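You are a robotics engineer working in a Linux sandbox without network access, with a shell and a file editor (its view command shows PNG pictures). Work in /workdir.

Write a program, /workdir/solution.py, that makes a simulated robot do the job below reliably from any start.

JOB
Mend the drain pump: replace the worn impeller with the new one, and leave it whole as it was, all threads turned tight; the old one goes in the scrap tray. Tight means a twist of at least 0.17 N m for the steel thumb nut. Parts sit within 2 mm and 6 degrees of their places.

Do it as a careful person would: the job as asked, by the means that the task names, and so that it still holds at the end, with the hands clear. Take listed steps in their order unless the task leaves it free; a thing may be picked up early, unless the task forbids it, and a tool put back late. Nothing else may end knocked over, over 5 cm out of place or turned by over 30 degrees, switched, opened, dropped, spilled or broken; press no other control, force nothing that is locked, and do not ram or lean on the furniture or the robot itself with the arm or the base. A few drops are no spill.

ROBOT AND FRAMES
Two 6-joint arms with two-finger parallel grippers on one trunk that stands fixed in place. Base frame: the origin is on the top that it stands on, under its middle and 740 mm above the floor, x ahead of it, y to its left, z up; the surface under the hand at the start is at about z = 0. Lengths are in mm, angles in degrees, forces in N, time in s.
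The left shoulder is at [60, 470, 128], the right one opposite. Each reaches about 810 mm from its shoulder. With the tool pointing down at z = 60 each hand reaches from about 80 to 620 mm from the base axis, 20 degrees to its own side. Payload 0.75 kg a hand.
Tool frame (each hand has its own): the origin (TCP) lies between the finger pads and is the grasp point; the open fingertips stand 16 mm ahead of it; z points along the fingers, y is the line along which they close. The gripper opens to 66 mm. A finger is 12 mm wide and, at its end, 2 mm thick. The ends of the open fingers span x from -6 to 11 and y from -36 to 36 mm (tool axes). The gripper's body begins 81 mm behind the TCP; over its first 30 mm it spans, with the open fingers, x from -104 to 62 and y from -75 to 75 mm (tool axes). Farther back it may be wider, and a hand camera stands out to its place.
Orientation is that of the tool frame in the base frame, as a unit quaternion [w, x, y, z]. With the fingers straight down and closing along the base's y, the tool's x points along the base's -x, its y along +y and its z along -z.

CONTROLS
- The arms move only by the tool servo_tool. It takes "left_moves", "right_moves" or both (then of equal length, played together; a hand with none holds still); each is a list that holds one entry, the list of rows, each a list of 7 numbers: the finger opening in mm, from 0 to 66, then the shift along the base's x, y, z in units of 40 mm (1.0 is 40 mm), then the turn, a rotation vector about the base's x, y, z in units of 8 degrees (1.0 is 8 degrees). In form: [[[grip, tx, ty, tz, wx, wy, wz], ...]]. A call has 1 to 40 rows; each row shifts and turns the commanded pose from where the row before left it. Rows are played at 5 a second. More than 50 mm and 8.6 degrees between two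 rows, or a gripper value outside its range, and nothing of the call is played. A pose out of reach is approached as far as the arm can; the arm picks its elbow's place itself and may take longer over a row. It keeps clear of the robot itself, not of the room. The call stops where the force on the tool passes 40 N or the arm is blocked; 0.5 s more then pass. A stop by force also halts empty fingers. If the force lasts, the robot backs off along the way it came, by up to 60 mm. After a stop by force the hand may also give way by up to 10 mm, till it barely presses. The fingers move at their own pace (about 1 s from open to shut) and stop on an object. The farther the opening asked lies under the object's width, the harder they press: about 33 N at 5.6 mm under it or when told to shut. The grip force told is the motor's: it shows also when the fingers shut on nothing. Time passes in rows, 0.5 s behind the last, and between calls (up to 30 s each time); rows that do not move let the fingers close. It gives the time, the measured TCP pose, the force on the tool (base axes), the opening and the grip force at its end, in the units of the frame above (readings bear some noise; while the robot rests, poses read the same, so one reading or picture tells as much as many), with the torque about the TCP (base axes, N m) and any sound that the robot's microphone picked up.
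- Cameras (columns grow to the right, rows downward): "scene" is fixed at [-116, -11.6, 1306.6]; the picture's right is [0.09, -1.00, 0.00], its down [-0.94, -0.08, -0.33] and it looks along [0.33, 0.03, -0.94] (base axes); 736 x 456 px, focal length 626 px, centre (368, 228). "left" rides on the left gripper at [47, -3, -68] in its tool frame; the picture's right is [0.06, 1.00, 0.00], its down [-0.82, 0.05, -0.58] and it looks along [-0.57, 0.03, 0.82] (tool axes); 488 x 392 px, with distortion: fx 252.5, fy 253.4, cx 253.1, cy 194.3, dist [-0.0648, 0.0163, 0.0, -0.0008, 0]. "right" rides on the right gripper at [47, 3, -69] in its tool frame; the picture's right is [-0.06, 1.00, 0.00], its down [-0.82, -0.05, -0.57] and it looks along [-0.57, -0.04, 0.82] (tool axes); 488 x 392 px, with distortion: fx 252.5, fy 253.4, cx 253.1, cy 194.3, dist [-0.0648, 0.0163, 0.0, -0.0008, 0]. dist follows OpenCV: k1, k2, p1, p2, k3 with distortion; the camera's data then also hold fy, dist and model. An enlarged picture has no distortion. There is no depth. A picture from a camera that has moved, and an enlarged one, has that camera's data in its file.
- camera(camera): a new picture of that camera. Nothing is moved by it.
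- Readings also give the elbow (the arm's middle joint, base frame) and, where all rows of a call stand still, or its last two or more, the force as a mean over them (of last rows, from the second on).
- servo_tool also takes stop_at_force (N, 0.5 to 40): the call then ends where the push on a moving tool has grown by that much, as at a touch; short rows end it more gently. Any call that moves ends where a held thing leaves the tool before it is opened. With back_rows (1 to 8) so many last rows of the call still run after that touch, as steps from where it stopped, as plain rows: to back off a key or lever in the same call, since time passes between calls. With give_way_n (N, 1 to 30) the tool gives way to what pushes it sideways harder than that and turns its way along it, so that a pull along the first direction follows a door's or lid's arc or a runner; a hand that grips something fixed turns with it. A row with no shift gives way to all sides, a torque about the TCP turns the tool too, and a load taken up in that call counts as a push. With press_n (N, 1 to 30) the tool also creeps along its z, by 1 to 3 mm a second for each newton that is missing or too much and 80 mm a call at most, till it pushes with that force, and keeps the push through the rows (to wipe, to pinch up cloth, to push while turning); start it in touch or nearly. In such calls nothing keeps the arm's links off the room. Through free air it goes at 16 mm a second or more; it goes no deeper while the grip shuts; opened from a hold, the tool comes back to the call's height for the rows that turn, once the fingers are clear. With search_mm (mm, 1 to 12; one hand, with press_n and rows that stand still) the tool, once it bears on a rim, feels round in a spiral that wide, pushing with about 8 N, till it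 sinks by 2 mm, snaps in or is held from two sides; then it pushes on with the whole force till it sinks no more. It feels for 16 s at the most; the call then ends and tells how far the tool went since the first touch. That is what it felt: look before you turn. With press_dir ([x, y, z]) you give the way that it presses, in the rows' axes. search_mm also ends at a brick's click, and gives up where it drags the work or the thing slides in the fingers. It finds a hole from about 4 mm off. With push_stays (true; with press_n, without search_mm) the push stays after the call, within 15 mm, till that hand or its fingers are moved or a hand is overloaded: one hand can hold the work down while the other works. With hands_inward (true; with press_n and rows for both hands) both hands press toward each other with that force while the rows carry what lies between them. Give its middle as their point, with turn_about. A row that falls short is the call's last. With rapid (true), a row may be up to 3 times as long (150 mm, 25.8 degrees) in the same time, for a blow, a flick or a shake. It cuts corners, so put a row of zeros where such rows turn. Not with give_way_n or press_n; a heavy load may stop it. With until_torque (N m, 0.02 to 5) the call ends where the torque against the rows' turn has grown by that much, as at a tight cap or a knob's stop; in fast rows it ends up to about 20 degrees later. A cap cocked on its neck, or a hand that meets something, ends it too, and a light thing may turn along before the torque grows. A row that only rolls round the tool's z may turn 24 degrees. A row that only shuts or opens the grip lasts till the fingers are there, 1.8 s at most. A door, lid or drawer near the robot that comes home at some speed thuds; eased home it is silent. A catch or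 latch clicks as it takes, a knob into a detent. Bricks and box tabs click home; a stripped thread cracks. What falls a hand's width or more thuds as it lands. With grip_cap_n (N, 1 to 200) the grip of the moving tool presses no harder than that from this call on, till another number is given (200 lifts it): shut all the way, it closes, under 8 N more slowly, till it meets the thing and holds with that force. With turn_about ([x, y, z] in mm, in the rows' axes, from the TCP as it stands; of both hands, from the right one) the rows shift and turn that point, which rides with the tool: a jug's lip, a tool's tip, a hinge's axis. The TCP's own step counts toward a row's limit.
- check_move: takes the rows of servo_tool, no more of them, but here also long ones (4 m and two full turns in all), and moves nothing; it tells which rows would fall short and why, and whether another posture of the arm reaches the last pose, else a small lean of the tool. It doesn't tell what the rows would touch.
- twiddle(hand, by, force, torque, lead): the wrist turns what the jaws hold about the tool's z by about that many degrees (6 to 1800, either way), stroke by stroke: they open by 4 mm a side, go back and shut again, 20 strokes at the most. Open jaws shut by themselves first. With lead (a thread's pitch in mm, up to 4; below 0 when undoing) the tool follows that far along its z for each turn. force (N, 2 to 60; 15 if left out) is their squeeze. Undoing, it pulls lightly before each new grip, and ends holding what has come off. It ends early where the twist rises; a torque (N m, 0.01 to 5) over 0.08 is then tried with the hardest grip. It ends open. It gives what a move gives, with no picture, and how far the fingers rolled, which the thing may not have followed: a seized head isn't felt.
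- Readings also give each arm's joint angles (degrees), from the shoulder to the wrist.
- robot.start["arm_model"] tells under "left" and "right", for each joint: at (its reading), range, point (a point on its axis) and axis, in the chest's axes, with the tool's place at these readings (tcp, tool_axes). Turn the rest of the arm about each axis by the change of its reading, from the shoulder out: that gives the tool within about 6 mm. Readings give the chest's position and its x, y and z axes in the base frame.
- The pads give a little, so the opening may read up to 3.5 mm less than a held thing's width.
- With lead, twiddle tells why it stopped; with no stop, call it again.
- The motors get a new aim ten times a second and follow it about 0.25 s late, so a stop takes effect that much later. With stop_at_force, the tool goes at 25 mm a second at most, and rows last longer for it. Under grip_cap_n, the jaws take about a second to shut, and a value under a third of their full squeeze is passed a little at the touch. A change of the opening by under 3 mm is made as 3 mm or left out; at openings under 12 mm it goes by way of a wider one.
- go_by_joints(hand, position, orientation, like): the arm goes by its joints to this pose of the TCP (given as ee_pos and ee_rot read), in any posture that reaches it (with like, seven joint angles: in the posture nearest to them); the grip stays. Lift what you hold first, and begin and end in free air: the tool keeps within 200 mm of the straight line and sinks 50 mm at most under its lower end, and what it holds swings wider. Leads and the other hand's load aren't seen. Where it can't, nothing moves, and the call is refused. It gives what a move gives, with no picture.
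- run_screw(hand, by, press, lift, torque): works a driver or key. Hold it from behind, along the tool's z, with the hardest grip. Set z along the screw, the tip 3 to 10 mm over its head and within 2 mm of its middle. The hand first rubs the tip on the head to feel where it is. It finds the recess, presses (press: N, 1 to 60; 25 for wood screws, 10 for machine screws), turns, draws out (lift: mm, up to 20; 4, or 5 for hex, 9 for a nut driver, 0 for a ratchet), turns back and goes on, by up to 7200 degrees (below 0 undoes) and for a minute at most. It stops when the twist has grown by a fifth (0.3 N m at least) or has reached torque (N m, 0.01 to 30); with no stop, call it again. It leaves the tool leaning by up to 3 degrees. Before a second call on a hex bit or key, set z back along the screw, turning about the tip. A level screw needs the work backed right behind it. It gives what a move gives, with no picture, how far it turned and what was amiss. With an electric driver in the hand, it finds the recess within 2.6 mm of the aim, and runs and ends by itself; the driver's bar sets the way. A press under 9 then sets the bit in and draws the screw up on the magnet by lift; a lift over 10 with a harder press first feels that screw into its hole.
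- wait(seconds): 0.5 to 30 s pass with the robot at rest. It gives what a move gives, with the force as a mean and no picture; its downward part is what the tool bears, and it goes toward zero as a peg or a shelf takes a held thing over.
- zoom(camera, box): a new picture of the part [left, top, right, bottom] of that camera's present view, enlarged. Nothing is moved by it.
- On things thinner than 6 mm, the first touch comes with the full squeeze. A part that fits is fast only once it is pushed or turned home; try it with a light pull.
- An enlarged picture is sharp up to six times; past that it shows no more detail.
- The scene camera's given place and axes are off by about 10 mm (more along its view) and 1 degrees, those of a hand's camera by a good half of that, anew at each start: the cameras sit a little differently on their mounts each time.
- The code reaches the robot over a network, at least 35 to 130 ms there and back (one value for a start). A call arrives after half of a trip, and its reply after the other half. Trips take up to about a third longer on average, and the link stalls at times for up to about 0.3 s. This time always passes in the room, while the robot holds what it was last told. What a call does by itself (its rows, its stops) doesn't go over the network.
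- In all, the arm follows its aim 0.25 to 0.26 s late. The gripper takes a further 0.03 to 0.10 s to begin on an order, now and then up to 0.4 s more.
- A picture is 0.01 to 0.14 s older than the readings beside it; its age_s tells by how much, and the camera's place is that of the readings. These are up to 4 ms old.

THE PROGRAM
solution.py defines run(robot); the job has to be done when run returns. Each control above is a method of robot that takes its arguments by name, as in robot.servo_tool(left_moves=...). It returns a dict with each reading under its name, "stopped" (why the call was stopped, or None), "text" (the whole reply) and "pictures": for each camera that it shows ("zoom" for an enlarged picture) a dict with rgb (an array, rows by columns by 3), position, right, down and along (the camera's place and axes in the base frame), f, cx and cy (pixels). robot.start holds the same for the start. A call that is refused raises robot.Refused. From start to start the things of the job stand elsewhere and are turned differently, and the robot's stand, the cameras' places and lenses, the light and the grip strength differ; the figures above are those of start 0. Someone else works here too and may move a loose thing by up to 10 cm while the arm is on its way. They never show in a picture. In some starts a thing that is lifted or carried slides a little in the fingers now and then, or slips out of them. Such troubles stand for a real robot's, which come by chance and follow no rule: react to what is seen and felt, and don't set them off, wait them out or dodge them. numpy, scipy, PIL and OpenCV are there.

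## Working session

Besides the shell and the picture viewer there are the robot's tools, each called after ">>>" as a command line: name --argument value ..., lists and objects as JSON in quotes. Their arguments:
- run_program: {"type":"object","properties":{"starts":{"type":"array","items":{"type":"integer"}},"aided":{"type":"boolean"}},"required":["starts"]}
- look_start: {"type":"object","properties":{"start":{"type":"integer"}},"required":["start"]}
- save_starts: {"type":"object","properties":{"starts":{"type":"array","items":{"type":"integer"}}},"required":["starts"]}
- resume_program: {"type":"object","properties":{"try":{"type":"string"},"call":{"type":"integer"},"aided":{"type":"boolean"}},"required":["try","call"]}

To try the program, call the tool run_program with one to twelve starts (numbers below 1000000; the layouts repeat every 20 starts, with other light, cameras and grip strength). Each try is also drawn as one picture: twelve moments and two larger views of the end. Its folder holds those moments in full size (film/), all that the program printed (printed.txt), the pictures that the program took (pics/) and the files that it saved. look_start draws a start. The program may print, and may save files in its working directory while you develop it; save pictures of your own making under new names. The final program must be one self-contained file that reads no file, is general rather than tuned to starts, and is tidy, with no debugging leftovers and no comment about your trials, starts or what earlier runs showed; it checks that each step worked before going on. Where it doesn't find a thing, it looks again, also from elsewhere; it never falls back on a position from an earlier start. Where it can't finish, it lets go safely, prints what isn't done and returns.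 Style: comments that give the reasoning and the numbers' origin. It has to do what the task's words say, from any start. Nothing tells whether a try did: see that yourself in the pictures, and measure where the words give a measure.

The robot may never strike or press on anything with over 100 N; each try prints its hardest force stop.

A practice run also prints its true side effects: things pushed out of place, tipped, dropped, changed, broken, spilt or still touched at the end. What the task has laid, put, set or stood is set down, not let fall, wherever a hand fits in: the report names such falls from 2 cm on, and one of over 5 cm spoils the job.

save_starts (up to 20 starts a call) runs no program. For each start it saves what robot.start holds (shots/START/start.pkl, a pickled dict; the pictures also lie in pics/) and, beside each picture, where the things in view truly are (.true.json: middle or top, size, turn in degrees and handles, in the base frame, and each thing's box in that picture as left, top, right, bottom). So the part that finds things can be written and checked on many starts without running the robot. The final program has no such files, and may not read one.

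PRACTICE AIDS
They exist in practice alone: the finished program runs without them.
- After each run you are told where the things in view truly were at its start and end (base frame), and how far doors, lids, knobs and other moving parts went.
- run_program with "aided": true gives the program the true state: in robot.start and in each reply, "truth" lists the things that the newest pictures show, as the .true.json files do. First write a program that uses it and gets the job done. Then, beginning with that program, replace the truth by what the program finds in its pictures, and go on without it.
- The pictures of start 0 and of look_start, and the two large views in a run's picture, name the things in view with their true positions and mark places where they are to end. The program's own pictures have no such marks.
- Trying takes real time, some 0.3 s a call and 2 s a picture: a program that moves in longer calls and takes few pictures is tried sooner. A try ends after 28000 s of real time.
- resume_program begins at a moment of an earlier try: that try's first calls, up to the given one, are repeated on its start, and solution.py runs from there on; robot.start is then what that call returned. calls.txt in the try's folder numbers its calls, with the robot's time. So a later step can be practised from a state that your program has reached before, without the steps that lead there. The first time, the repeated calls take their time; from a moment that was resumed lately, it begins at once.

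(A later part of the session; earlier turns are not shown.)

```bash
cd /workdir && cat src/e_job.py
```

```text
# ---------------------------------------------------------------- the parts, and seeing them

PITCH, THREAD = 1, 6  # a nut comes free 6 mm above its seat, after six turns
TIGHT = 0.28  # the 0.17 N m that are asked, and a margin for a reading that is good to 0.05
FOUND = 0.58  # a right fit finds 0.6 to 0.95 of a model's edges, a wrong one about 0.4
# Colours, as ranges of green / red and blue / red that allow for the cameras' casts.
GREY, BROWN, TEAL = ((0.9, 1.25), (0.77, 1.35)), ((0.65, 0.97), (0.35, 0.77)), ((1.7, 4), (1.4, 4))


@dataclass(eq=False)
class Part:
    name: str
    solids: list
    colour: tuple
    radius: float
    seat: np.ndarray  # where its foot sits in the pump's frame
    play: float  # how loosely it sits there
    entry: float  # how far above its seat it first meets the pump
    grips: tuple  # at which heights and across how many mm it can be held, the usual one first
    lying: tuple  # the tilts at which it can come to rest after a fall, from its outline and its centre of mass
    rights: float  # from up to this tilt it falls back on its foot, less a third for safety
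    squeeze: float = 33
    wiggle: float = 7  # by how many degrees it is turned to and fro as it goes in
    push: float = 5  # and with how many N at the most
    rest: float = 0  # how far above its seat it stands when it is put on
    ears: float = 0  # how far they stand out beyond the radius
    fitted: bool = True  # on or in its seat
    pose: np.ndarray = None  # where it is while it is neither fitted nor held
    hand: Hand = None  # the hand that takes it off and fits it
    misses: int = 0  # how often the fingers have missed it

    def __post_init__(self):
        self.offset = np.zeros(3)  # from its seat, while it is fitted
        self.pinch, self.width = self.grips[0]
        self.points = skeleton(self.solids, 4)
        self.height = self.points[:, 2].max()

    @property
    def rise(self):
        return self.offset[2]

    @property
    def seated(self):
        """Home, or for a nut at least on its thread and not on top of its stud."""
        return self.fitted and self.rise <= 1.6 * self.rest

    def middle(self, T):
        return apply(T, self.height / 2 * UP)

    def lowest(self, T):
        return apply(T, self.points)[:, 2].min()

    def resting(self, R, point):
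        """Its pose when it is turned by R and rests on the level of this point, with its middle over it."""
        T = pose(R, point - self.middle(pose(R)))
        return shift(z=point[2] - self.lowest(T)) @ T

    def box(self, T, margin=0):
        corners = apply(T, around(np.zeros(3), self.radius + self.ears, 0, self.height))
        return np.vstack([around(corner, margin, 0, 0) for corner in corners])

    def footing(self, T):
        """The middles of circles of the part's radius that cover it at T."""
        return apply(T, [(x, 0, self.height / 2) for x in (-self.ears, 0, self.ears)])

    def shows_its_colour(self, view, T, others):
        inside = apply(T, np.vstack([solid.middle + 0.7 * (skeleton([solid], 4) - solid.middle) for solid in self.solids]))
        pixels = view.project(inside[unhidden(view, inside, others)])
        col, row = pixels[view.shows(pixels)].astype(int).T
        rgb = view.rgb[row, col] + 3.0
        return len(rgb) > 5 and all(lo < np.median(rgb[:, k] / rgb[:, 0]) < hi for k, (lo, hi) in enumerate(self.colour, 1))

    def fits(self, view, poses, radius, others, slack):
        """The best fits of the part in a picture, from these poses and all within radius of them."""
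        if self.ears:  # first its round body, then their direction
            poses, radius = [T @ pose(rot_z(yaw)) for T in search(view, self.solids[:3], poses, radius, step=2)
                             for yaw in range(-90, 90, 3)], 2
        fits = (fit(view, self.solids, T, (12, 8, 5, 3, 2), others, slack, self.height / 2 * UP)
                for T in search(view, self.solids, poses, radius, step=max(1.5, radius / 35)))
        return [(T, score) for T, score in fits if self.shows_its_colour(view, T, others)]


class Bench:
    """What is known of the things on the table, and the looking that keeps it true."""

    def __init__(self, robot):
        state = dict(robot.start)
        self.left, self.right = self.hands = [Hand(robot, name, state) for name in ("left", "right")]
        self.nuts = [Part("thumb nut", NUT, GREY, radius=12, seat=np.array([x, 0, 95.3]), play=0.4, entry=16.1,
                          grips=((11, 23),), lying=(52, 90, 180), rights=20, rest=THREAD) for x in (-STUD, STUD)]
        self.cover = Part("cover", COVER, GREY, radius=31, seat=89.2 * UP, play=0.6, entry=22.2, ears=41,
                          grips=((35, 29), (3, 61)), lying=(111, 127, 143, 180), rights=50, wiggle=1.2)
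        self.strainer = Part("strainer", STRAINER, TEAL, radius=30, seat=82.1 * UP, play=0.6, entry=4.1,
                             grips=((19, 39), (5.6, 59)), lying=(120, 180), rights=50, squeeze=14)  # thin plastic
        self.worn, self.new = (Part(name, IMPELLER, colour, radius=24, seat=68.2 * UP, play=0.1, entry=15.5,
                                    grips=((20.5, 15), (1.7, 46)), lying=(123, 180), rights=50, wiggle=40, push=11)
                               for name, colour in (("worn impeller", BROWN), ("new impeller", GREY)))
        self.new.fitted = False
        self.parts = [*self.nuts, self.cover, self.strainer, self.worn, self.new]
        self.pump = self.table = self.tray = None

    def home(self, part, above=0):
        return self.pump @ shift(*(part.seat + above * UP))

    def place(self, part):
        hand = self.holder(part)
        return hand.pose @ hand.held if hand else self.home(part) @ shift(*part.offset) if part.fitted else part.pose

    def pump_solids(self, without=None):
        return MOTOR + [solid.moved(part.seat + part.offset) for part in self.parts
                        if part.fitted and part is not without for solid in part.solids]

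    def lying_about(self, without=None):
        return [part for part in self.parts if part is not without and not part.fitted and part.pose is not None]

    def bodies(self, without):
        return [(self.pump_solids(without), self.pump), *((part.solids, part.pose) for part in self.lying_about(without))]

    def other(self, hand):
        return self.right if hand is self.left else self.left

    def hand_for(self, point):
        return min(self.hands, key=lambda hand: hand.distance(point))

    def holder(self, part):
        return next((hand for hand in self.hands if hand.part is part), None)

    def carried(self, hand):
        return [(hand.part.solids, self.place(hand.part))] if hand.part else []

    def go(self, hand, target, **options):
        """Brings one hand to a pose, with the other out of its way. The fingers, or what they hold, pass 25 mm
        over the pump and whatever has fallen on it."""
        top = max([137 if self.cover.fitted else 112] + [apply(part.pose, part.points)[:, 2].max() for part in self.lying_about()])
        hanging = max(apply(T, PINCH)[2] - hand.part.lowest(T @ hand.held) for T in (hand.pose, target)) if hand.part else 5
        self.other(hand).park()
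        hand.travel(target, top + 25 + hanging, **options)

    # -------- from high up

    def find_pump(self, hand, inward):
        """Looks for the pump round its last place and at whatever is as yellow as its coils. Returns the
        picture and the pose, or None. The leaflet's drawings of it fit by up to 0.55, so more is asked."""
        def guesses():
            if self.pump is not None:
                yield self.pump[:3, 3] + 30 * UP, 110, [self.pump @ pose(rot_z(yaw)) for yaw in range(-30, 31, 6)], 0.62
            whole = hand.look()
            for pixel, _ in blobs(colour_masks(whole.rgb)["yellow"], 5)[:4]:
                coils, eye = whole.on_plane(pixel, COILS[2]), whole.pose[:3, 3]
                if min(norm(coils - other.shoulder) for other in self.hands) < 680:
                    # Until it is calibrated, the camera's aim is up to 7 degrees off, and so the distance by 12 %.
                    yield coils, 15, [pose(rot_z(yaw), eye + k * (coils - eye)) @ shift(*-COILS)
                                      for k in (0.88, 1, 1.12) for yaw in range(0, 360, 6)], 0.7
        self.other(hand).park()
        hand.overlook(inward if self.pump is None else inward - 55 - hand.side * hand.azimuth(self.pump[:3, 3]))
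        solids = self.pump_solids()
        for middle, radius, poses, enough in guesses():
            view = hand.look(around(middle, radius / 2 + 85, 30, 70), 4)
            T, score = best(fit(view, solids, T, (14, 10, 8, 6, 4, 3, 2), (), (40, 8), 60 * UP)
                            for T in search(view, solids, poses, radius, step=3, count=5))
            if T is not None: note("found", score, middle, T[:3, 3], bearing(T[:3, 0]), tilt(T), view=view, items=[(solids, T)])  # DBG
            if score >= enough:
                return view, T
        return None

    def calibrate(self, hand, view, T):
        """Learns the hand's errors from this and four closer sightings of the pump. Returns the pump's pose,
        or None if they disagree."""
        solids, sightings = self.pump_solids(), [(view.read, inv(view.pose) @ T)]
        pump, misfit = hand.calibrate(sightings, T)
        further = max(0, 0.7 * (hand.distance(pump[:3, 3]) - 540))  # a leaning hand keeps off
        for distance, roll in ((140, 0), (100, -70), (100, 70), (90, 0)):
            hand.travel(hand.watching(apply(pump, 100 * UP), distance + further, roll), 0)
            view = hand.look(apply(pump, PUMP_BOX), 25)
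            turned = [pump @ pose(rot_z(yaw)) for yaw in (-8, -4, 0, 4, 8)]
            T, score = best(fit(view, solids, T, (12, 8, 6, 4, 3, 2), (), (20, 8), 90 * UP)
                            for T in [pump] + search(view, solids, turned, 40, step=2, count=2))
            note("cal", score, apply(T, 100 * UP) - apply(pump, 100 * UP), rotvec(T[:3, :3] @ pump[:3, :3].T), view=view, items=[(solids, T)])  # DBG
            if score < FOUND:
                return None
            sightings.append((view.read, inv(view.pose) @ T))
            pump, misfit = hand.calibrate(sightings, pump)
        note("calibrated", misfit, hand.offsets, (hand.mount - hand.given_mount)[:3, 3], pump[:3, 3], bearing(pump[:3, 0]))  # DBG
        return pump if misfit < 1.5 else None

    def calibrate_hands(self):
        for hand in self.hands:
            for inward in (15, 35, 55):  # another background helps where the fingers show badly
                hand.overlook(inward)
                if hand.see_fingers():
                    break
            else:
                raise Trouble(f"the {hand.name} camera does not show its fingers")
            hand.park()
        pumps = {}
        for inward in (55, 55, 35, 75):  # the coils may face away from the first hand
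            for hand in self.hands:
                found = hand not in pumps and self.find_pump(hand, inward)
                pump = self.calibrate(hand, *found) if found else None
                if pump is not None:
                    self.pump = pumps[hand] = pump
        if len(pumps) < 2:
            raise Trouble("the pump is not to be seen")

        # One hand's sightings can't tell the error of its first joint, but the two hands have to agree.
        def turned(angles):
            return [turn_at(rot_z(a), hand.shoulder) @ pumps[hand] for a, hand in zip(angles, pumps)]

        def misses(angles):
            apart = inv(turned(angles)[0]) @ turned(angles)[1]
            return np.r_[angles / 0.7, apart[:2, 3] / 2, bearing(apart[:3, 0]) / 0.7]
        angles = least_squares(misses, np.zeros(2)).x
        note("tie", angles, misses(angles))  # DBG
        if norm(misses(angles)) < 6:  # else the pump was moved between the two
            self.pump = turned(angles)[1]
            for hand, angle in zip(pumps, angles):
                hand.offsets[0] += angle

    def find_pump_again(self, part):
        """Finds the pump after a mishap with this part, which may or may not be on it."""
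        for hand, _ in itertools.product(sorted(self.hands, key=lambda hand: hand.distance(self.pump[:3, 3])), range(2)):
            found = self.find_pump(hand, 55)
            if found:
                self.pump = upright(found[1])
                self.pump[2, 3] = 0
                return
            part.fitted = not part.fitted and self.seat_free(part)
        raise Trouble("the pump is not to be seen")

    def survey(self):
        """Maps the table anew, finds the scrap tray and gives each part to a hand that reaches its seat upright.
        The scrap tray is on the right and the parts tray on the left, so an impeller may have to change hands."""
        views, pump = [], (self.pump_solids(), self.pump)
        for hand in sorted(self.hands, key=lambda hand: hand.station == 15):
            self.other(hand).park()
            for inward in (65, 15):
                hand.overlook(inward)
                views.append(hand.look())
        self.table = Table(views, pump)
        self.tray = best(find_tray(view, (320, -250), 250, [pump]) for view in views)[0]
        for part in self.parts:
            seat = self.home(part)[:3, 3]
            wish = {self.worn: self.right, self.new: self.left}.get(part, self.hand_for(self.pump[:3, 3]))
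            part.hand = wish if wish.distance(seat) < 545 else self.hand_for(seat)
        note("plan", self.tray[:3, 3], [p.hand.name for p in self.parts])  # DBG

    # -------- from close by

    def see_pump(self, hand, without=None):
        """Refreshes the pump's pose as this hand sees it from where it is. A part whose height is in doubt
        is left out of the fit."""
        view, solids, others = hand.look(apply(self.pump, PUMP_BOX)), self.pump_solids(without), self.carried(hand)
        if without:
            others.append((without.solids, self.place(without)))

        def refine(T):
            return fit(view, solids, T, (10, 6, 4, 3, 2), others, (8, 8, 2, 0.5, 0.5, 5), 90 * UP)
        T, score = refine(self.pump)
        if score < 0.75:
            turned = [self.pump @ pose(rot_z(yaw)) for yaw in range(-12, 13, 3)]
            T, score = best([(T, score), *map(refine, search(view, solids, turned, 30, others))])
        note("pump", score, apply(T, 100 * UP) - apply(self.pump, 100 * UP), rotvec(T[:3, :3] @ self.pump[:3, :3].T), view=view, items=[(solids, T), *others])  # DBG
        if score < FOUND:
            raise Trouble("the pump is not where it was")
        self.pump = T
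        return view

    def see_fitted(self, hand, part):
        """Measures how a part stands on the pump; False if it isn't there. One picture tells little of
        distance, so the part is taken to be on its axis, and one that is then found home (no point of its
        rim over 2.3 mm high, of which 0.7 are the picture's error) to be at its seat's height."""
        view, others = self.see_pump(hand, part), [(self.pump_solids(part), self.pump)]

        def refine(z, sideways, upward):
            T, score = fit(view, part.solids, self.home(part, z), (4, 3, 2), others,
                           (sideways, sideways, upward, 2 * part.play, 2 * part.play, 1))
            return inv(self.home(part)) @ T, score
        T, score = best(refine(z, part.play, 3) for z in np.arange(0, part.entry + 2, 2.5))
        note("fitted", part.name, score, T[:3, 3], tilt(T), view=view, items=[(part.solids, self.home(part) @ T), *others])  # DBG
        # The pump's own rims can stand in for two thirds of a part's edges, but not of the impeller's.
        if score < (0.55 if part.solids is IMPELLER else 0.72) or not part.shows_its_colour(view, self.home(part) @ T, others):
            return False
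        if part.rest or T[2, 3] + part.radius * np.sin(np.radians(tilt(T))) > 2.3:
            part.offset = max(0, T[2, 3]) * UP
        else:
            part.offset = refine(0, 2 * part.play, 0.05)[0][:3, 3] * [1, 1, 0]
        return True

    def see_held(self, hand):
        """Refreshes the held part's pose in the fingers, where it may have slid or tipped."""
        part = hand.part
        view = hand.look(part.box(self.place(part), 5))
        view.pose = hand.mount  # so the fit is in the tool's frame, where the pads centre the part in y
        pinch = apply(inv(hand.held), PINCH)

        def refine(x=0, z=0, tip=0):
            return fit(view, part.solids, shift(x, 0, z) @ turn_at(rot([0, tip, 0]), PINCH) @ hand.held,
                       (24, 14, 8, 5, 3, 2), slack=(4, 1, 4, 1.5, 5, 5), pivot=pinch)
        held, score = refine()
        if score < 0.68:
            held, score = best(itertools.starmap(refine, itertools.product((-4, 0, 4), (0, 5), (-15, 0, 15))))
        note("held", score, apply(held, pinch), swing(-UP, held[:3, 2]), view=view, items=[(part.solids, held)])  # DBG
        if score >= FOUND:
            hand.held = held

    def see(self, hand, part, radius):
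        """Refreshes the pose of a part that should be within radius of where it was."""
        if part.fitted:
            return self.see_pump(hand)
        view, standing = hand.look(part.box(part.pose, radius)), tilt(part.pose) < 1
        slack = (5, 5, 2, 1, 1, 5) if standing else (5, 5)
        T, score = best(part.fits(view, [part.pose], radius, [(self.pump_solids(), self.pump)], slack))
        note("loose", part.name, score, *([] if T is None else [T[:3, 3], T[:3, 3] - part.pose[:3, 3], tilt(T)]), view=view, items=[(part.solids, part.pose if T is None else T)])  # DBG
        if score < FOUND:
            raise Trouble(f"the {part.name} is not where it was")
        part.pose = upright(T) if standing else T

    # -------- parts that have got away

    def seat_free(self, part):
        return not any(other.fitted and (other.seat == part.seat).all() for other in self.parts if other is not part)

    def on_pump(self, part):
        """Looks whether a part is in or squarely over its seat."""
        part.fitted = self.seat_free(part)
        if part.fitted:
            self.go(part.hand, part.hand.watching(apply(self.home(part), part.pinch * UP), 75))
            part.fitted = self.see_fitted(part.hand, part)
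        return part.fitted

    def seek(self, hand, part, point, radius):
        """Looks for a part that lies any way up, within radius of a point and about on its level. A round part
        seen from one end fits part of its model seen from the other, so the fit that accounts for the most
        edges wins, not the one that misses the fewest."""
        view, others = hand.look(around(point, radius + part.radius + part.ears, 0, 2 * part.radius)), self.bodies(part)
        claim(view, others)
        unsure, found = 3 if point[2] < 10 else 12, []
        for tip in (0, 25, *part.lying):  # at 25 degrees it leans on something
            poses = [part.resting(rot_z(yaw) @ rot([tip, 0, 0]), point) for yaw in range(0, 360, 20 if tip % 180 else 360)]
            for T, score in part.fits(view, poses, radius, others, (8, 8, unsure, 8, 8, 10)):
                seen = match(view, part.solids, T, others)[0]
                length = 4 * len(seen) * norm(part.middle(T) - view.pose[:3, 3]) / view.f  # they are 4 pixels apart
                apart = all(norm(part.middle(T) - other.middle(self.place(other))) > 15
                            for other in self.parts if other is not part and self.place(other) is not None)
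                if score >= FOUND and length > 4 * part.radius and part.lowest(T) > -4 and apart:
                    found.append((T, len(seen) * (score - 0.5)))
        T = best(found)[0]
        note("seek", part.name, point, *([] if T is None else [part.middle(T), part.lowest(T), tilt(T), [(round(tilt(T)), round(e)) for T, e in found]]), view=view, items=[(part.solids, T) for T in [T] if T is not None])  # DBG
        if found:
            part.pose = turn_at(rot(swing(T[:3, 2], UP)), part.middle(T)) @ T if tilt(T) < 6 else T
        return bool(found)

    def inspect(self, part, radius):
        """Seeks a part from close above the place where it is thought to be."""
        middle = part.middle(part.pose)
        hand = self.hand_for(middle)
        self.go(hand, hand.watching(middle, 100))
        return self.seek(hand, part, np.r_[middle[:2], max(0, part.lowest(part.pose))], radius)

    def find_loose(self, part, near):
        """Looks for a part from above this point, from above the pump and then over the whole table. Each odd
        patch in a picture is enlarged, and so are the point and the pump, on which a part could hardly be
        told apart. What seems to be the part has to be borne out from close by."""
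        near, pump = near * [1, 1, 0], self.pump[:3, 3] * [1, 1, 0]
        hands = sorted(self.hands, key=lambda hand: hand.distance(near))
        stations = [(hands[0], hands[0].watching(near, 230), [(near, 55)]),
                    (self.hand_for(pump), self.hand_for(pump).watching(pump + 50 * UP, 190),
                     [(pump + level * UP, 85) for level in (88, 112, 0, 48, 132)]),
                    *((hand, hand.overlooking(inward, lean), []) for hand in hands
                      for inward, lean in ((65, 15), (15, 15), (10, -10), (60, -10)))]
        for hand, station, places in stations:
            part.pose = None
            self.go(hand, station)
            things = [point for point in odd_things(hand.look(), self.bodies(part))
                      if self.hand_for(point).distance(point) < 740 and not self.table.near_leaflet(point, 4)]
            things = sorted(things, key=lambda point: norm(point - near))[:6]
            for point, radius in [(point + self.table.floor(point) * UP, 30) for point in things] + places:
                if self.seek(hand, part, point, radius):
                    if self.inspect(part, 15):
                        return
                    part.pose = None
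                    self.go(hand, station)
        part.pose = shift(*near)
        raise Trouble(f"the {part.name} is not to be found")
```

```bash
cd /workdir && cat src/f_work.py
```

```text
# ---------------------------------------------------------------- the work

class Job(Bench):

    # -------- how to take a part, and where to leave it

    def obstacles(self, part):
        """Points on the edges of the pump, the scrap tray and the other parts."""
        bodies = [*self.bodies(part), ([OUTLET], self.pump), ([SCRAP_TRAY], self.tray)]
        return np.vstack([apply(T, skeleton(solids, 10)) for solids, T in bodies])

    def faults(self, hand, T, width, obstacles):
        """A count of what speaks against the hand being at T, opened for this width: its reach, and whatever
        it would come too near to. The robot's pole stands on the base's axis."""
        if not hand.at_ease(T):
            return 1000
        body = apply(T, BODY)
        return (within_hand(apply(inv(T), obstacles), min(66, width + 17)).sum() + self.table.near_leaflet(body, 25).sum()
                + 20 * ((norm(body[:, :2], axis=1) < 75) | (body[:, 2] < 10)).sum())

    def grasps(self, hand, part, at, to=None):
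        """Ways to take a loose part that is at this pose, each as the tool's slant against the part's axis, its
        pose and the width between the pads. First come those that suit the pose `to`, where the wrist is to
        be straight and may have to lean for the reach; then the others, the least slanted first."""
        yaw, least = hand.azimuth(at[:3, 3]), 0
        if to is not None:
            there = apply(to, part.pinch * UP)
            least = hand.lean_needed(tool(there, hand.azimuth(there), at=PINCH), 18)
            if part.ears:
                yaw += wrap(hand.azimuth(there) + bearing(at[:3, 0]) - bearing(to[:3, 0]) - yaw, 180)
        if 15 < tilt(at) < 170:  # the pads are to close level
            yaw = bearing(at[:3, 2])
        tipped, own = rot(swing(UP, at[:3, 2])), apply(at, part.points)
        slants = [least, least + 7, least + 14] + [sign * slant for slant in range(0, 181, 7) for sign in (1, -1)]
        for slant, (height, width), turn in itertools.product(slants, part.grips, TURNS):
            centre = apply(at, height * UP)
            T = turn_at(tipped, centre) @ tool(centre, yaw + turn, slant, PINCH)
            if T[2, 2] < -0.57 and (width == part.width or tilt(at) > 135):  # the tool leans by 55 degrees at the most
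                lift = max(0, own[:, 2].min() + 1.5 - apply(T, FINGERTIP * [1, 0, 1])[:, 2].min())
                T = shift(z=lift) @ T
                near = apply(inv(T), own)
                if lift < 4 and not within_hand(near[np.abs(near[:, 1]) > width / 2 + 2], 70, 1).any():
                    yield slant - least, T, width

    def grasp(self, hand, part, to=None):
        """The best way to take a part: its faults, slant, tool pose and width. After a miss the next best is tried."""
        if part.fitted:
            here = apply(self.place(part), part.pinch * UP)
            points = [here] if to is None else [here, apply(to, part.pinch * UP)]
            lean = max(hand.lean_needed(tool(point, hand.azimuth(point), at=PINCH), 18) for point in points)
            return 0, 0, tool(here, hand.azimuth(here), lean, PINCH), part.width
        obstacles, options = self.obstacles(part), []
        for slant, T, width in self.grasps(hand, part, part.pose, to):
            options.append((self.faults(hand, T, width, obstacles), slant, T, width))
            if sum(option[0] == 0 for option in options) > part.misses:
                break
        if not options:
            raise Trouble(f"the fingers can't get at the {part.name}")
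        return sorted(options, key=lambda option: option[0])[min(part.misses, len(options) - 1)]

    def standing(self, hand, point, turn=0, tip=0):
        """The held part's pose on the level of this point, with the wrist turned and the part tipped so far."""
        R = (tool(point, hand.azimuth(point) + turn) @ hand.held)[:3, :3]
        slant = swing(UP, R[:, 2])
        return hand.part.resting(rot(tip * unit(slant) - slant) @ R, point)

    def free_spot(self, hand, taker):
        """A pose for the held part on the bare mat or in the parts tray, from which `taker` can take it up.

        The tool can lean by 40 to 50 degrees either way before its body nears the table, so a fallen part is
        turned by about 90 degrees at a time: till it drops onto its foot, or else into a pose that it can lie in.
        """
        part, table, obstacles = hand.part, self.table, self.obstacles(hand.part)
        slant = norm(swing(-UP, hand.held[:3, 2]))
        tips = [0] if slant < 35 else [tip for tip in (*range(0, part.rights + 1, 10), *part.lying) if abs(tip - slant) < 55]
        room = table.room - max(part.radius, part.width / 2 + 15)
        points = table.POINTS[::4, ::4].reshape(-1, 3)
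        points = points[np.abs(hand.distance(points) - 410) < 155]
        if taker is hand:  # near the pump, but not where both hands reach, for there parts change hands
            cost = norm(points - self.pump[:3, 3], axis=1) + 200 * (self.other(hand).distance(points) < 620)
        else:
            cost = np.maximum(hand.distance(points), taker.distance(points))

        def serves(spot, margin, tip):
            footing = part.footing(spot)
            return (table.at(room, footing).min() > margin  # and a finger needs 22 mm between two parts
                    and all(norm(footing[:, None] - other.footing(other.pose), axis=2).min()
                            > part.radius + other.radius + 22 + margin for other in self.lying_about())
                    and not self.faults(hand, spot @ inv(hand.held), hand.width, obstacles))

        def reached(spot, tip):
            spot = spot if tip > part.rights else upright(spot)
            ways = itertools.takewhile(lambda way: abs(way[0]) <= max(35, tilt(spot) - 28), self.grasps(taker, part, spot))
            return any(not self.faults(taker, T, width, obstacles) for _, T, width in ways)
        for tip, margin in itertools.product(tips, (50, 25, 8) if slant >= 35 else (25, 8)):
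            for point in [point for point in points[np.argsort(cost)] if table.at(room, point) > margin][:150]:
                spots = (self.standing(hand, point + table.floor(point) * UP, turn, tip) for turn in TURNS)
                spot = next((spot for spot in spots if serves(spot, margin, tip)), None)
                if spot is not None and reached(spot, tip):
                    note("spot", spot[:3, 3], tip, margin, slant, hand.roll(spot @ inv(hand.held)))  # DBG
                    return spot
        raise Trouble(f"there is no free place for the {part.name}")

    # -------- taking and setting down

    def reach_for(self, hand, part, to=None):
        """Brings the open fingers round a part, with a look from 65 mm and one from 20 mm before it. Returns
        the width that they are to shut on."""
        for _ in range(3):
            before, (faults, slant, grasp, width) = self.place(part), self.grasp(hand, part, to)
            note("grasp", hand.name, faults, slant, width, hand.roll(grasp), tilt(grasp @ pose(DOWN)))  # DBG
            self.go(hand, hand.within_reach(grasp @ shift(z=-65), 8), grip=min(66, width + 17))
            self.see(hand, part, 30)
            if norm((self.place(part) - before)[:3, 3]) < 10:
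                break
        pinch = apply(inv(before) @ grasp, PINCH)

        def followed():
            return shift(*(apply(self.place(part), pinch) - apply(before, pinch))) @ grasp
        near = hand.within_reach(followed() @ shift(z=-20), 8)
        hand.move(near)
        hand.trim(near, within=(2, 5, 2))
        self.see(hand, part, 8)
        hand.nudge(*hand.error(followed()), rows=3)
        hand.trim(followed())
        return width

    def take(self, hand, part, to=None):
        """Takes a part off the pump or the table, to be brought to this pose."""
        width = self.reach_for(hand, part, to)
        if abs(hand.set_grip(0, grip_cap_n=part.squeeze) - width) > 2.5:
            note("missed", hand.gap, view=hand.look())  # DBG
            part.misses += 1
            raise Trouble(f"the fingers miss the {part.name}")
        hand.part, hand.held, hand.width = part, inv(hand.pose) @ self.place(part), width
        if part.fitted:
            self.pull(hand, part.entry + 10)
        else:
            hand.rise(25)
        part.fitted, part.pose, part.misses = False, None, 0
        self.see_held(hand)

    def fetch(self, hand, part, to):
        """Gets a part into this hand, held as its pose `to` asks. A part that has fallen over, or that the hand
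        gets at only aslant or not at all, is first stood in a better place."""
        for _ in range(6):
            first, taker = part.hand, hand
            if not part.fitted:
                ways = {each: self.grasp(each, part, to if each is hand else None) for each in (hand, self.other(hand))}
                if ways[hand][0] == 0 and 0 <= ways[hand][1] < 15:
                    return self.take(hand, part, to)
                first = min(ways, key=lambda each: (ways[each][0], max(35, abs(ways[each][1]))))
                taker = hand if tilt(part.pose) < 35 else first
            elif first is hand:
                return self.take(hand, part, to)
            self.take(first, part)
            self.put_down(first, self.free_spot(first, taker))
        raise Trouble(f"the {part.name} can't be brought into the {hand.name} hand")

    def let_go(self, hand):
        hand.part = None
        hand.set_grip(min(66, hand.width + 14))
        hand.back_out(32)

    def put_down(self, hand, spot):
        """Lowers the held part into this pose on a level surface and lets go of it."""
        part, floor = hand.part, hand.part.lowest(spot)
        self.go(hand, hand.within_reach(shift(z=25) @ spot @ inv(hand.held), 3))
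        self.see_held(hand)
        low = shift(z=12) @ spot @ inv(hand.held)
        hand.move(low)
        hand.trim(low, within=(6, 6, 2.5))
        free = hand.force[2]
        for _ in range(3):
            above = part.lowest(self.place(part)) - floor
            note("down", above, hand.force)  # DBG
            if above < 1.5 or hand.force[2] - free > 6:  # the readings' height is good to 1.5 mm
                break
            hand.nudge(-(above + 1) * UP, rows=int(above / 5) + 1)
        part.pose = part.resting(spot[:3, :3], np.r_[part.middle(self.place(part))[:2], floor])
        self.let_go(hand)
        if tilt(spot) < 1 and hand.pose[2, 2] < -0.85:
            self.see(hand, part, 8)
        elif not self.inspect(part, 35):
            raise Trouble(f"the {part.name} is not where it was left")

    # -------- fitting

    def goal(self, hand, above):
        """The tool's pose that holds its part upright this far above its seat, with the wrist's roll kept."""
        part = hand.part
        home, now = self.home(part, above), self.place(part)
        yaw = bearing(now[:3, 0]) - bearing(home[:3, 0]) + hand.azimuth(home[:3, 3]) - hand.azimuth(now[:3, 3])
        return home @ pose(rot_z(180 * round(yaw / 180) if part.ears else yaw)) @ inv(hand.held)

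    def off_axis(self, hand):
        """The held part's height over its seat, and the shift and turn that would bring it onto its axis."""
        above = (inv(self.home(hand.part)) @ self.place(hand.part))[2, 3]
        return (above, *hand.error(self.goal(hand, above), hand.held[:3, 3]))

    def line_up(self, hand):
        """Steers the part to within 0.7 mm of its axis while it comes down to 3 mm above the entry. Joints
        that keep moving the same way don't stick, and the chamfers take up 1.3 mm."""
        for _ in range(12):
            above, offset, turn = self.off_axis(hand)
            clearance = above - hand.part.entry
            if clearance < 6 and norm(offset[:2]) < 0.7 and norm(turn) < 1:
                break
            hand.nudge(0.6 * offset - np.clip(0.6 * (clearance - 3), -3, 7) * UP, 0.6 * turn * (norm(turn) > 0.6),
                       hand.held[:3, 3])
        note("lined", _, above, offset, turn, hand.force)  # DBG

    def ease_in(self, hand):
        """Wiggles the part down as far as it can go without being screwed; False if it won't.

        The arm gives about 0.7 N for each mm that the command lies beyond it, so the push is bounded both by
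        the force that is read and by that lead. A part that seems to pass its seat is sliding in the pads.
        """
        part, rest, free = hand.part, hand.part.rest, hand.force[2]
        above, offset, _ = self.off_axis(hand)
        lead = stalls = 0
        while above > rest - 1.5 and stalls < (5 if above > rest + 2 else 1 if part.push < 10 else 2):
            entered, force = above < part.entry - 2.5, hand.force
            down = min(7, max(above - rest, 0) + 4, 6 + 2 * part.push - lead) * (force[2] - free < part.push)
            # Beyond the 6 N that friction can account for, a sideways force is given way to.
            aside = 0.6 * offset * (not entered) + 0.4 * unit(force * [1, 1, 0]) * max(0, norm(force[:2]) - 6)
            hand.wiggle(aside - down * UP, part.wiggle, 0 if entered or stalls < 2 else 1 + stalls)
            before, (above, offset, _) = above, self.off_axis(hand)
            lead += down - (before - above)
            stalls = stalls + 1 if before - above < 0.7 else 0
            note("ease", above, offset[:2], hand.force, down, lead, stalls)  # DBG
        hand.nudge(max(0, lead - 3) * UP)
        return above <= rest + 2

    def insert(self, hand):
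        """Puts the held part into its place on the pump and lets go of it."""
        part, height = hand.part, hand.part.entry + 18
        ready = self.goal(hand, height) if part.ears else self.standing(hand, self.home(part, height)[:3, 3]) @ inv(hand.held)
        self.go(hand, hand.within_reach(ready, 2))
        for _ in range(4):
            self.see_pump(hand)
            self.see_held(hand)
            self.line_up(hand)
            if self.ease_in(hand):
                part.fitted, part.offset = True, part.rest * UP
                return self.let_go(hand)
            self.pull(hand, part.entry + 15)
        raise Trouble(f"the {part.name} does not go into its place")

    def pull(self, hand, height):
        """Draws the held part up to this height over its seat. The impeller sits so tight on its shaft that a
        straight pull would lift the pump, so it is twisted off. The pump starts to tip at 8 N: a part that
        holds against 7 N is left where it is."""
        part, start = hand.part, hand.aim[2, 3]
        if part.solids is IMPELLER:
            ends = hand.roll_range(hand.pose)
            for sweep in range(16):
                if self.off_axis(hand)[0] > part.entry + 1:
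                    break
                hand.spin_to(0.85 * ends[sweep % 2], rise=4 * (hand.force[2] > -7))
                note("pull", self.off_axis(hand)[0], hand.force)  # DBG
            hand.spin_to(0)
        for rise in (12, None):
            hand.rise(rise or max(0, height - self.off_axis(hand)[0]) + 8)
            note("lift", self.off_axis(hand)[0], hand.force)  # DBG
            if hand.force[2] < -7:
                hand.nudge((start - hand.aim[2, 3]) * UP, rows=8)
                part.fitted = True
                self.let_go(hand)
                raise Trouble(f"the {part.name} does not come off")

    # -------- the nuts

    def take_hold(self, hand, nut, roll, squeeze, point=PINCH):
        """Rolls the open fingers to this angle, brings this point of them to the nut and shuts them. A light
        grip needs less centring, and a hand that is corrected at each stroke chases the pump over the mat."""
        hand.spin_to(roll)
        offset = apply(self.place(nut), nut.pinch * UP) - apply(hand.pose, point)
        hand.trim(shift(*offset) @ hand.pose, within=(2, 2.5, 9) if squeeze > 10 else (3.5, 3, 9))
        if abs(hand.set_grip(0, grip_cap_n=squeeze) - nut.width) > 2.5:
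            raise Trouble("the fingers miss a thumb nut")

    def turn(self, hand, nut, angle, press=0, point=PINCH):
        """Turns the gripped nut clockwise by this angle and follows it along its thread. False if the
        fingers have come closer, for then they are sliding off its rim."""
        hand.spin(angle, -PITCH * angle / 360 - press, point)
        note("turn", angle, hand.gap, hand.twist, hand.force)  # DBG
        return hand.gap > nut.width - 1.6

    def gauge(self, hand, nut):
        """Lets go of the nut, straightens the wrist and measures how high the nut stands, to about 0.6 mm."""
        hand.spin_to(0, grip=nut.width + 12)
        if not self.see_fitted(hand, nut):
            raise Trouble("a thumb nut is not on its stud")
        return nut.rise

    def unscrew(self, hand, nut):
        """Turns a nut back until it is seen a turn from the end of its thread, and then nearly two turns more.
        The first stroke has to break it loose; after that a light grip keeps the arm from dragging the pump."""
        self.reach_for(hand, nut)
        low, high = hand.roll_range(hand.pose)
        squeeze, beyond = 33, 0
        for _ in range(int(4 * 360 * THREAD / PITCH / (high - low))):
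            self.take_hold(hand, nut, low, squeeze)
            self.turn(hand, nut, low - high)
            beyond += (high - low) * (nut.rise > THREAD - 1.1)
            squeeze = 10 if self.gauge(hand, nut) > 0.35 else 33
            if beyond > 600:
                return hand.rise(25)
        raise Trouble("a thumb nut does not come loose")

    def run_down(self, hand, nut):
        """Turns a nut on with a light grip until it is about half a turn above its seat."""
        low, high = hand.roll_range(hand.pose)
        left = np.inf
        for _ in range(int(4 * 360 * THREAD / PITCH / (high - low))):
            if self.gauge(hand, nut) < 0.9 or left < high - low:
                return
            left = 360 * (nut.rise - 0.6) / PITCH
            self.take_hold(hand, nut, high, 10)
            self.turn(hand, nut, min(high - low, left), press=3 * (nut.rise > THREAD - 0.8))
        raise Trouble("a thumb nut does not take its thread")

    def tighten(self, hand, nut):
        """Feels for the nut's seat in short steps, then tightens it.

        Past the seat the twist grows by 0.022 N m a degree, and pads that slip round a tight nut walk off it.
        So it is held in their middle, 2 mm beside the tool's axis, and with 22 N, which slips at 0.26 N m
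        and so bounds the twist of the step that meets the seat.
        """
        low, high = hand.roll_range(hand.pose)
        middle = PINCH + [2, 0, 0]
        for _ in range(6):
            hand.spin_to(0.6 * high)
            hand.spin(10)
            friction = hand.twist  # the last joint's own
            self.take_hold(hand, nut, 0.6 * high - 10, 22, middle)
            holds = True
            while holds and hand.twist - friction < 0.12 and hand.roll(hand.aim) > low + 45:
                holds = self.turn(hand, nut, 16, point=middle)
            if holds and hand.twist - friction >= 0.12:
                hand.set_grip(0, grip_cap_n=33)
                for _ in range(9):
                    if not self.turn(hand, nut, 3, point=middle):
                        break
                    if hand.twist - friction > TIGHT:
                        note("tight", hand.twist - friction, friction)  # DBG
                        return
            self.gauge(hand, nut)
        raise Trouble("a thumb nut does not get tight")

    # -------- the steps of the job; each can be taken up again after a mishap

    def find_spare(self, part):
        if part.pose is None:
            self.find_loose(part, self.table.POINTS[self.table.blue].mean(0))

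    def set_aside(self, part):
        if part.fitted:
            if part in self.nuts:
                self.unscrew(part.hand, part)
            self.take(part.hand, part)
            self.put_down(part.hand, self.free_spot(part.hand, part.hand))

    def see_tray(self):
        hand = self.right
        self.go(hand, hand.watching(self.tray[:3, 3], 130))
        tray, share = find_tray(hand.look(), self.tray[:3, 3], 120, [(self.pump_solids(), self.pump), *self.carried(hand)])
        if share < 0.2:  # the fingers and the impeller hide half of it
            raise Trouble("the scrap tray is not where it was")
        self.tray = tray

    def scrap(self, part):
        """Sees to it that the part stands in the scrap tray."""
        hand = self.right
        if not part.fitted:
            self.see_tray()
            if within_tray(self.tray, part.middle(part.pose)):
                return self.see(hand, part, 30)
        self.fetch(hand, part, self.tray)
        self.see_tray()
        spots, obstacles = [self.standing(hand, apply(self.tray, TRAY_FLOOR * UP), turn) for turn in TURNS], self.obstacles(part)
        self.put_down(hand, min(spots, key=lambda spot: self.faults(hand, spot @ inv(hand.held), hand.width, obstacles)))

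    def put_on(self, part):
        if not part.seated:
            self.fetch(part.hand, part, self.home(part, part.entry + 5))
            self.insert(part.hand)
            if not (self.see_fitted(part.hand, part) and part.seated):
                raise Trouble(f"the {part.name} does not sit right")

    def screw_on(self, nut):
        hand = nut.hand
        self.put_on(nut)
        self.reach_for(hand, nut)
        self.run_down(hand, nut)
        self.tighten(hand, nut)
        if self.gauge(hand, nut) > 2:
            self.unscrew(hand, nut)
            raise Trouble("a thumb nut jams above its seat")
        hand.rise(25)

    def back_off(self):
        """Stands down what is still held, opens the fingers and parks both hands."""
        for hand in self.hands:
            part = hand.part
            if part and hand.gap > hand.width - 5:
                self.put_down(hand, self.free_spot(hand, hand))
            elif part:
                part.pose, hand.part = self.place(part), None
            if hand.station is None:
                hand.set_grip(max(hand.gap, 45))
                hand.back_out(20)
            hand.park()

    def recover(self, part):
        """Looks anew at the pump, the table and the part."""
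        self.back_off()
        self.find_pump_again(part)
        self.survey()
        if not self.on_pump(part):
            self.find_loose(part, self.home(part)[:3, 3] if part.pose is None else part.pose[:3, 3])

    def do(self, step, part):
        for attempt in range(7):
            try:
                if attempt:
                    self.recover(part)
                return step(part)
            except Trouble:
                trace()  # DBG
                if attempt == 6:
                    raise

    def mend(self):
        self.calibrate_hands()
        self.survey()
        steps = [(self.find_spare, self.new),
                 *((self.set_aside, part) for part in (*self.nuts, self.cover, self.strainer)),
                 (self.scrap, self.worn),
                 *((self.put_on, part) for part in (self.new, self.strainer, self.cover)),
                 *((self.screw_on, nut) for nut in self.nuts),
                 (self.scrap, self.worn)]
        for k, (step, part) in enumerate(steps):
            stage(self, k, step.__name__, part)  # DBG
            self.do(step, part)
        self.back_off()
```

```bash
cd /workdir && cat dev/hook.py dev/log.py dev/full.py dev/drop.py dev/d1.py dev/off.py dev/lg.sh dev/ed.py dev/mont.py; ls runs
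```

```text
# ======== dev hooks
import os, pickle, time, copyreg
np.set_printoptions(precision=2, suppress=True, linewidth=200)
import builtins
say=builtins.print
_LOG=[]
def print(*a):
    if not _LOG: _LOG.append(open('log.txt','w',buffering=1))
    say(*a,file=_LOG[0])
class Rec:
    me=None
    def __init__(s, robot): s.r=robot; s.start=robot.start; s.Refused=robot.Refused; s.n=0; s.clock=0; s.truth=robot.start.get('truth'); Rec.me=s
    def watch(s):
        old=s.__dict__.setdefault('old',{})
        for t in s.truth:
            if 'centre' in t and t['name'].endswith(('tray','leaflet','motor')):
                x=np.r_[t['centre'],t['yaw'],t['tilt']]; o=old.setdefault(t['name'],x)
                if norm(o[:3]-x[:3])>4 or abs(o[4]-x[4])>2 or abs(wrap(o[3]-x[3]))>4: print(s.n,'TRUTH',t['name'],o,'->',x); old[t['name']]=x
    def loose(s):
        print(s.n,'TRUE',' | '.join('%s %s %d %d'%(t['name'].replace('steel thumb ','').replace(' impeller','').replace('pump ','').replace('lint ',''),' '.join('%d'%c for c in t['centre']),t['yaw'],t['tilt']) for t in s.truth or [] if 'centre' in t and not t['name'].endswith(('tray','leaflet','motor'))))
    def __getattr__(s, k):
        def f(**kw):
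            r=getattr(s.r,k)(**kw); s.n+=1; s.clock=r.get('clock',s.clock)
            if r.get('truth'): s.truth=r['truth']; s.watch()
            e=[l for l in extra(r) if 'as much as was asked' not in l] if not r.get('pictures') else []
            if e: print('   [%d %s]'%(s.n,k),' | '.join(e)[:260])
            return r
        return f
VIEWS=[]
def keep(view,tag,**kw):
    d={k:v for k,v in view.__dict__.items() if k not in('image','unclaimed')}; d.update(kw,tag=tag); VIEWS.append(d)
def overlay(view,items,name=None,sc=2):
    im=cv2.resize(view.rgb,None,fx=sc,fy=sc,interpolation=cv2.INTER_CUBIC)
    for k,(solids,T) in enumerate(items):
        _,px,_=match(view,solids,T,[o for j,o in enumerate(items) if j!=k],spacing=3)
        for u in np.round((px+.5)*sc-.5).astype(int): im[u[1],u[0]]=[(255,0,255),(255,255,0),(255,0,0),(0,255,255)][k%4]
    if name: cv2.imwrite(name+'.jpg',im[...,::-1],[cv2.IMWRITE_JPEG_QUALITY,93])
    return im
def note(tag,*a,view=None,items=()):
    n=Rec.me.n if Rec.me else 0
    if tag in('plan','seek','spot') and Rec.me: Rec.me.loose()
    print(n,'%.0f'%Rec.me.clock if Rec.me else '',tag,*[round(float(x),2) if isinstance(x,(float,np.floating)) else x for x in a])
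    if view is not None and Rec.me:
        os.makedirs('v',exist_ok=True)
        while os.path.exists('v/%04d_%s.pkl'%(n,tag)): tag+='x'
        overlay(view,items,'v/%04d_%s'%(n,tag),1)
        d={k:v for k,v in view.__dict__.items() if k not in('image','unclaimed')}; d.update(tag=tag,poses=[T for _,T in items]); pickle.dump(d,open('v/%04d_%s.pkl'%(n,tag),'wb'))
def true_thing(robot,name): return [t for t in robot.truth or [] if t['name']==name and 'centre' in t]
def tt(robot,name): return [(t['centre'],t['yaw'],t['tilt']) for t in true_thing(robot,name)]
def show(h,t=''):
    T=h.pose; print('  ',t,'n',h.robot.n,'p',T[:3,3],'lean',swing(-UP,T[:3,2])[:2],'F',h.value('ft_force'),'T',h.value('ft_torque'),'gap',h.gap,h.value('gripper_force'),'roll %.1f'%h.roll(h.read))
def extra(r): return [l for l in r['text'].split('\n') if not l.startswith(('left_','right_','chest','clock','head pan','left j','right j'))]
SOLIDS=('IMPELLER','STRAINER','COVER','NUT')
def mkview(d):
    v=View.__new__(View); v.__dict__.update(d); v.image=cv2.GaussianBlur(16*np.sqrt(v.rgb.astype(np.float32)+4),(0,0),0.7); v.unclaimed=np.ones(v.rgb.shape[:2],np.float32); return v
def save_job(job,name):
    ix=lambda p: None if p is None else job.parts.index(p)
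    d=dict(n=Rec.me.n,state={k:v for k,v in job.left.state.items() if k!='pictures'},
        hands=[dict({k:v for k,v in h.__dict__.items() if k not in('robot','state')},part=ix(h.part)) for h in job.hands],
        parts=[{k:v for k,v in p.__dict__.items() if k in('fitted','pose','offset','spot','misses')}|{'hand':p.hand and p.hand.name} for p in job.parts],
        job={k:v for k,v in job.__dict__.items() if k not in('robot','left','right','hands','parts','nuts','cover','strainer','worn','new','table')},table=job.table and job.table.__dict__)
    pickle.dump(d,open('ck_%s.pkl'%name,'wb')); print('CKPT',name,Rec.me.n)
def load_job(robot,path,start=8):
    d=pickle.load(open(path,'rb')); now=robot.start; robot.start=pickle.load(open('/workdir/shots/%d/start.pkl'%(start%20),'rb'))
    job=Job(robot); robot.start=now; robot.n=d['n']; st=job.left.state; st.update(d['state']); st.update(now)
    for h,x in zip(job.hands,d['hands']):
        h.__dict__.update(x); h.part=None if x.get('part') is None else job.parts[x['part']]
    for p,x in zip(job.parts,d.get('parts',[])): p.__dict__.update(x); p.hand=x.get('hand') and getattr(job,x['hand'])
    if d.get('table'): job.table=Table.__new__(Table); job.table.__dict__.update(d['table'])
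    job.__dict__.update(d.get('job',{})); print('resume off',norm(np.array(d['state']['left_ee_pos'])-st['left_ee_pos']))
    return job,d
def map_picture(job,name='map'):
    t=job.table; im=np.zeros((*t.mat.shape,3),np.uint8); im[:]=70; im[t.blue]=(255,90,0); im[t.red]=(0,0,255); im[t.mat]=(60,140,60); im[t.from_leaflet<4]//=2
    im=cv2.resize(im,None,fx=2,fy=2,interpolation=cv2.INTER_NEAREST); P=lambda p:(int((p[1]+640)/2),int(p[0]/2))
    for p in job.parts:
        for q in [] if p.pose is None else p.footing(p.pose): cv2.circle(im,P(q),int(p.radius/2),(255,255,255) if p.hand is job.left else (255,0,255),1)
    cv2.polylines(im,[np.array([P(p) for p in apply(job.pump,[(-80,-55,0),(80,-55,0),(80,55,0),(-80,55,0)])])],True,(255,255,255),1)
    if job.tray is not None: cv2.polylines(im,[np.array([P(p) for p in apply(job.tray,[(-75,-60,0),(75,-60,0),(75,60,0),(-75,60,0)])])],True,(255,255,255),1)
    cv2.imwrite(name+'.png',im[::-1,::-1])
def guarded(f):
    def run(robot):
        import traceback
        try: f(robot)
        except Exception: t=traceback.format_exc(); print(t); say('\n'.join(l[:160] for l in t.split('\n') if l.startswith('  File') or l[:1].isalpha() or l[:1]=='<')[-500:])
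    return run
def trace():
    import traceback; t=traceback.extract_tb(sys.exc_info()[2]); m='MISHAP %d %s %s'%(Rec.me.n,sys.exc_info()[1],'>'.join(f.name for f in t)); print(m); say(m[:110]); Rec.me.loose()
import sys
def stage(job,k,name,part):
    save_job(job,str(k)); print('=== STAGE',k,name,part.name,Rec.me.n,'%.0f'%Rec.me.clock); Rec.stage=(k,name,part.name)
    if k==0: map_picture(job)
def rel(job,h,tag):
    T=inv(job.home(h.part))@h.pose@h.held
    print('  ',h.robot.n,tag,T[:3,3],'tilt',swing(UP,T[:3,2])[:2],'yaw %.1f'%bearing(T[:3,0]),'F',h.value('ft_force'),'t',h.state['clock']); return T[2,3]
@guarded
def run(robot):
    robot=Rec(robot); job=Job(robot); t0=time.time()
    try: job.mend(); say('DONE')
    except Trouble as e: say('TROUBLE',e,getattr(Rec,'stage',''),robot.n); print('TROUBLE',e); save_job(job,'end')
    print('real',time.time()-t0)
def toss(job, part, rng, on_pump):
    hand = job.holder(part)
    for _ in range(300):
        if on_pump:
            point = job.home(part)[:3, 3] * [1, 1, 0] + heading(rng.uniform(0, 360)) * rng.uniform(5, 30) + ((140 if job.cover.fitted else 115) + 15) * UP
            T, angle = job.standing(hand, point) @ inv(hand.held), rng.uniform(0, 15)
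        else:
            if _ == 0: spot = job.free_spot(hand, hand)
            T, angle = shift(z=rng.uniform(70, 130)) @ job.standing(hand, spot[:3, 3], rng.choice(TURNS)) @ inv(hand.held), rng.uniform(55, 80)
        T = turn_at(rot(T[:3, 1] * rng.choice([-1, 1]) * angle), apply(T, PINCH)) @ T
        if not job.faults(hand, T, hand.width, job.obstacles(part)): break
    job.go(hand, T)
    part.pose, hand.part = job.place(part), None
    hand.set_grip(66); hand.set_grip(60)
    print('TOSSED', part.name, on_pump, angle, part.pose[:3, 3], Rec.me.n)
def exercise(job, part, rng, kinds):
    for kind in kinds:
        state = {'tossed': False}
        def step(part):
            if part.fitted and part in job.nuts and part.rise < 5: job.unscrew(part.hand, part)
            job.fetch(part.hand, part, job.home(part, part.entry + 5))
            if not state['tossed']:
                state['tossed'] = True; toss(job, part, rng, kind); raise Trouble('tossed')
            Rec.me.loose(); print('GOT', part.name, Rec.me.n)
            job.put_down(part.hand, job.free_spot(part.hand, part.hand))
        job.do(step, part)
@guarded
def run(robot):
    seed = int(abs(robot.start['left_ee_pos'][0]) * 1000); rng = np.random.default_rng(seed)
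    robot = Rec(robot); job = Job(robot); t0 = time.time()
    try:
        job.calibrate_hands(); job.survey(); map_picture(job); job.do(job.find_spare, job.new)
        PLAN(job, rng)
        say('DONE')
    except Trouble as e: say('TROUBLE', e, robot.n); print('TROUBLE', e); save_job(job, 'end')
    print('real', time.time() - t0)
def PLAN(job, rng):
    exercise(job, job.new, rng, [0, 0])
    exercise(job, job.nuts[0], rng, [0, 0, 0])
import sys,glob
exec(''.join(open(f).read() for f in sorted(glob.glob('/workdir/src/[a-f]_*.py'))+['/workdir/dev/hook.py']))
print=say
def loadview(f):
    d=pickle.load(open(f,'rb')); v=View.__new__(View); v.__dict__.update(d); v.image=cv2.GaussianBlur(16*np.sqrt(v.rgb.astype(np.float32)+4),(0,0),0.7); v.unclaimed=np.ones(v.rgb.shape[:2],np.float32); return v
#!/bin/bash
# lg.sh run_dir from to [grep -v pattern]
awk -v a=$2 -v b=$3 '{n=$1+0; if ($1 ~ /^[0-9]+$/) cur=n; if (cur>=a && cur<=b) print}' runs/$1/log.txt | grep -v "${4:-CKPT}" | sed 's/  */ /g; s/\[ /[/g; s/ \]/]/g' | cut -c1-170
def sub(f,a,b):
    f='/workdir/'+f; s=open(f).read(); assert s.count(a)==1,(f,a[:60],s.count(a)); open(f,'w').write(s.replace(a,b))
def between(f,a,b,new):
    f='/workdir/'+f; s=open(f).read(); assert s.count(a)==1,(f,a[:60],s.count(a)); i=s.index(a); j=s.index(b,i+1); open(f,'w').write(s[:i]+new+s[j:])
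import sys,glob
from PIL import Image
def mont(fs,out,cols=3,scale=1):
    ims=[Image.open(f) if isinstance(f,str) else Image.fromarray(f) for f in fs]
    ims=[i.resize((int(i.width*scale),int(i.height*scale)),Image.LANCZOS) if scale!=1 else i for i in ims]
    w=max(i.width for i in ims); h=max(i.height for i in ims)
    cols=min(cols,len(ims))
    W=Image.new('RGB',(w*cols,h*((len(ims)+cols-1)//cols)))
    for k,i in enumerate(ims): W.paste(i,(w*(k%cols),h*(k//cols)))
    W.save(out)
if __name__=='__main__':
    mont(sys.argv[3:],'/workdir/m1.png',int(sys.argv[1]),float(sys.argv[2]))
002_start14
003_start6
004_start8
005_start14
005_start5
005_start8
006_start14
006_start8
007_start8
008_start14
009_start8
010_start8
011_start8
012_start8
013_start14
014_start8
015_start8
016_start8
017_start8
018_start8
019_start8
020_start8
021_start8
022_start8
023_start13
023_start14
023_start15
024_start13
025_start13
025_start14
025_start15
026_start13
026_start14
026_start15
027_start13
027_start14
027_start15
028_start13
028_start14
028_start15
028_start3
029_start14
030_start0
030_start10
030_start13
030_start15
030_start3
030_start7
031_start1
031_start10
031_start11
031_start2
031_start4
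031_start9
032_start12
032_start13
032_start15
032_start16
032_start17
032_start18
032_start19
032_start5
033_start12
033_start13
033_start9
```

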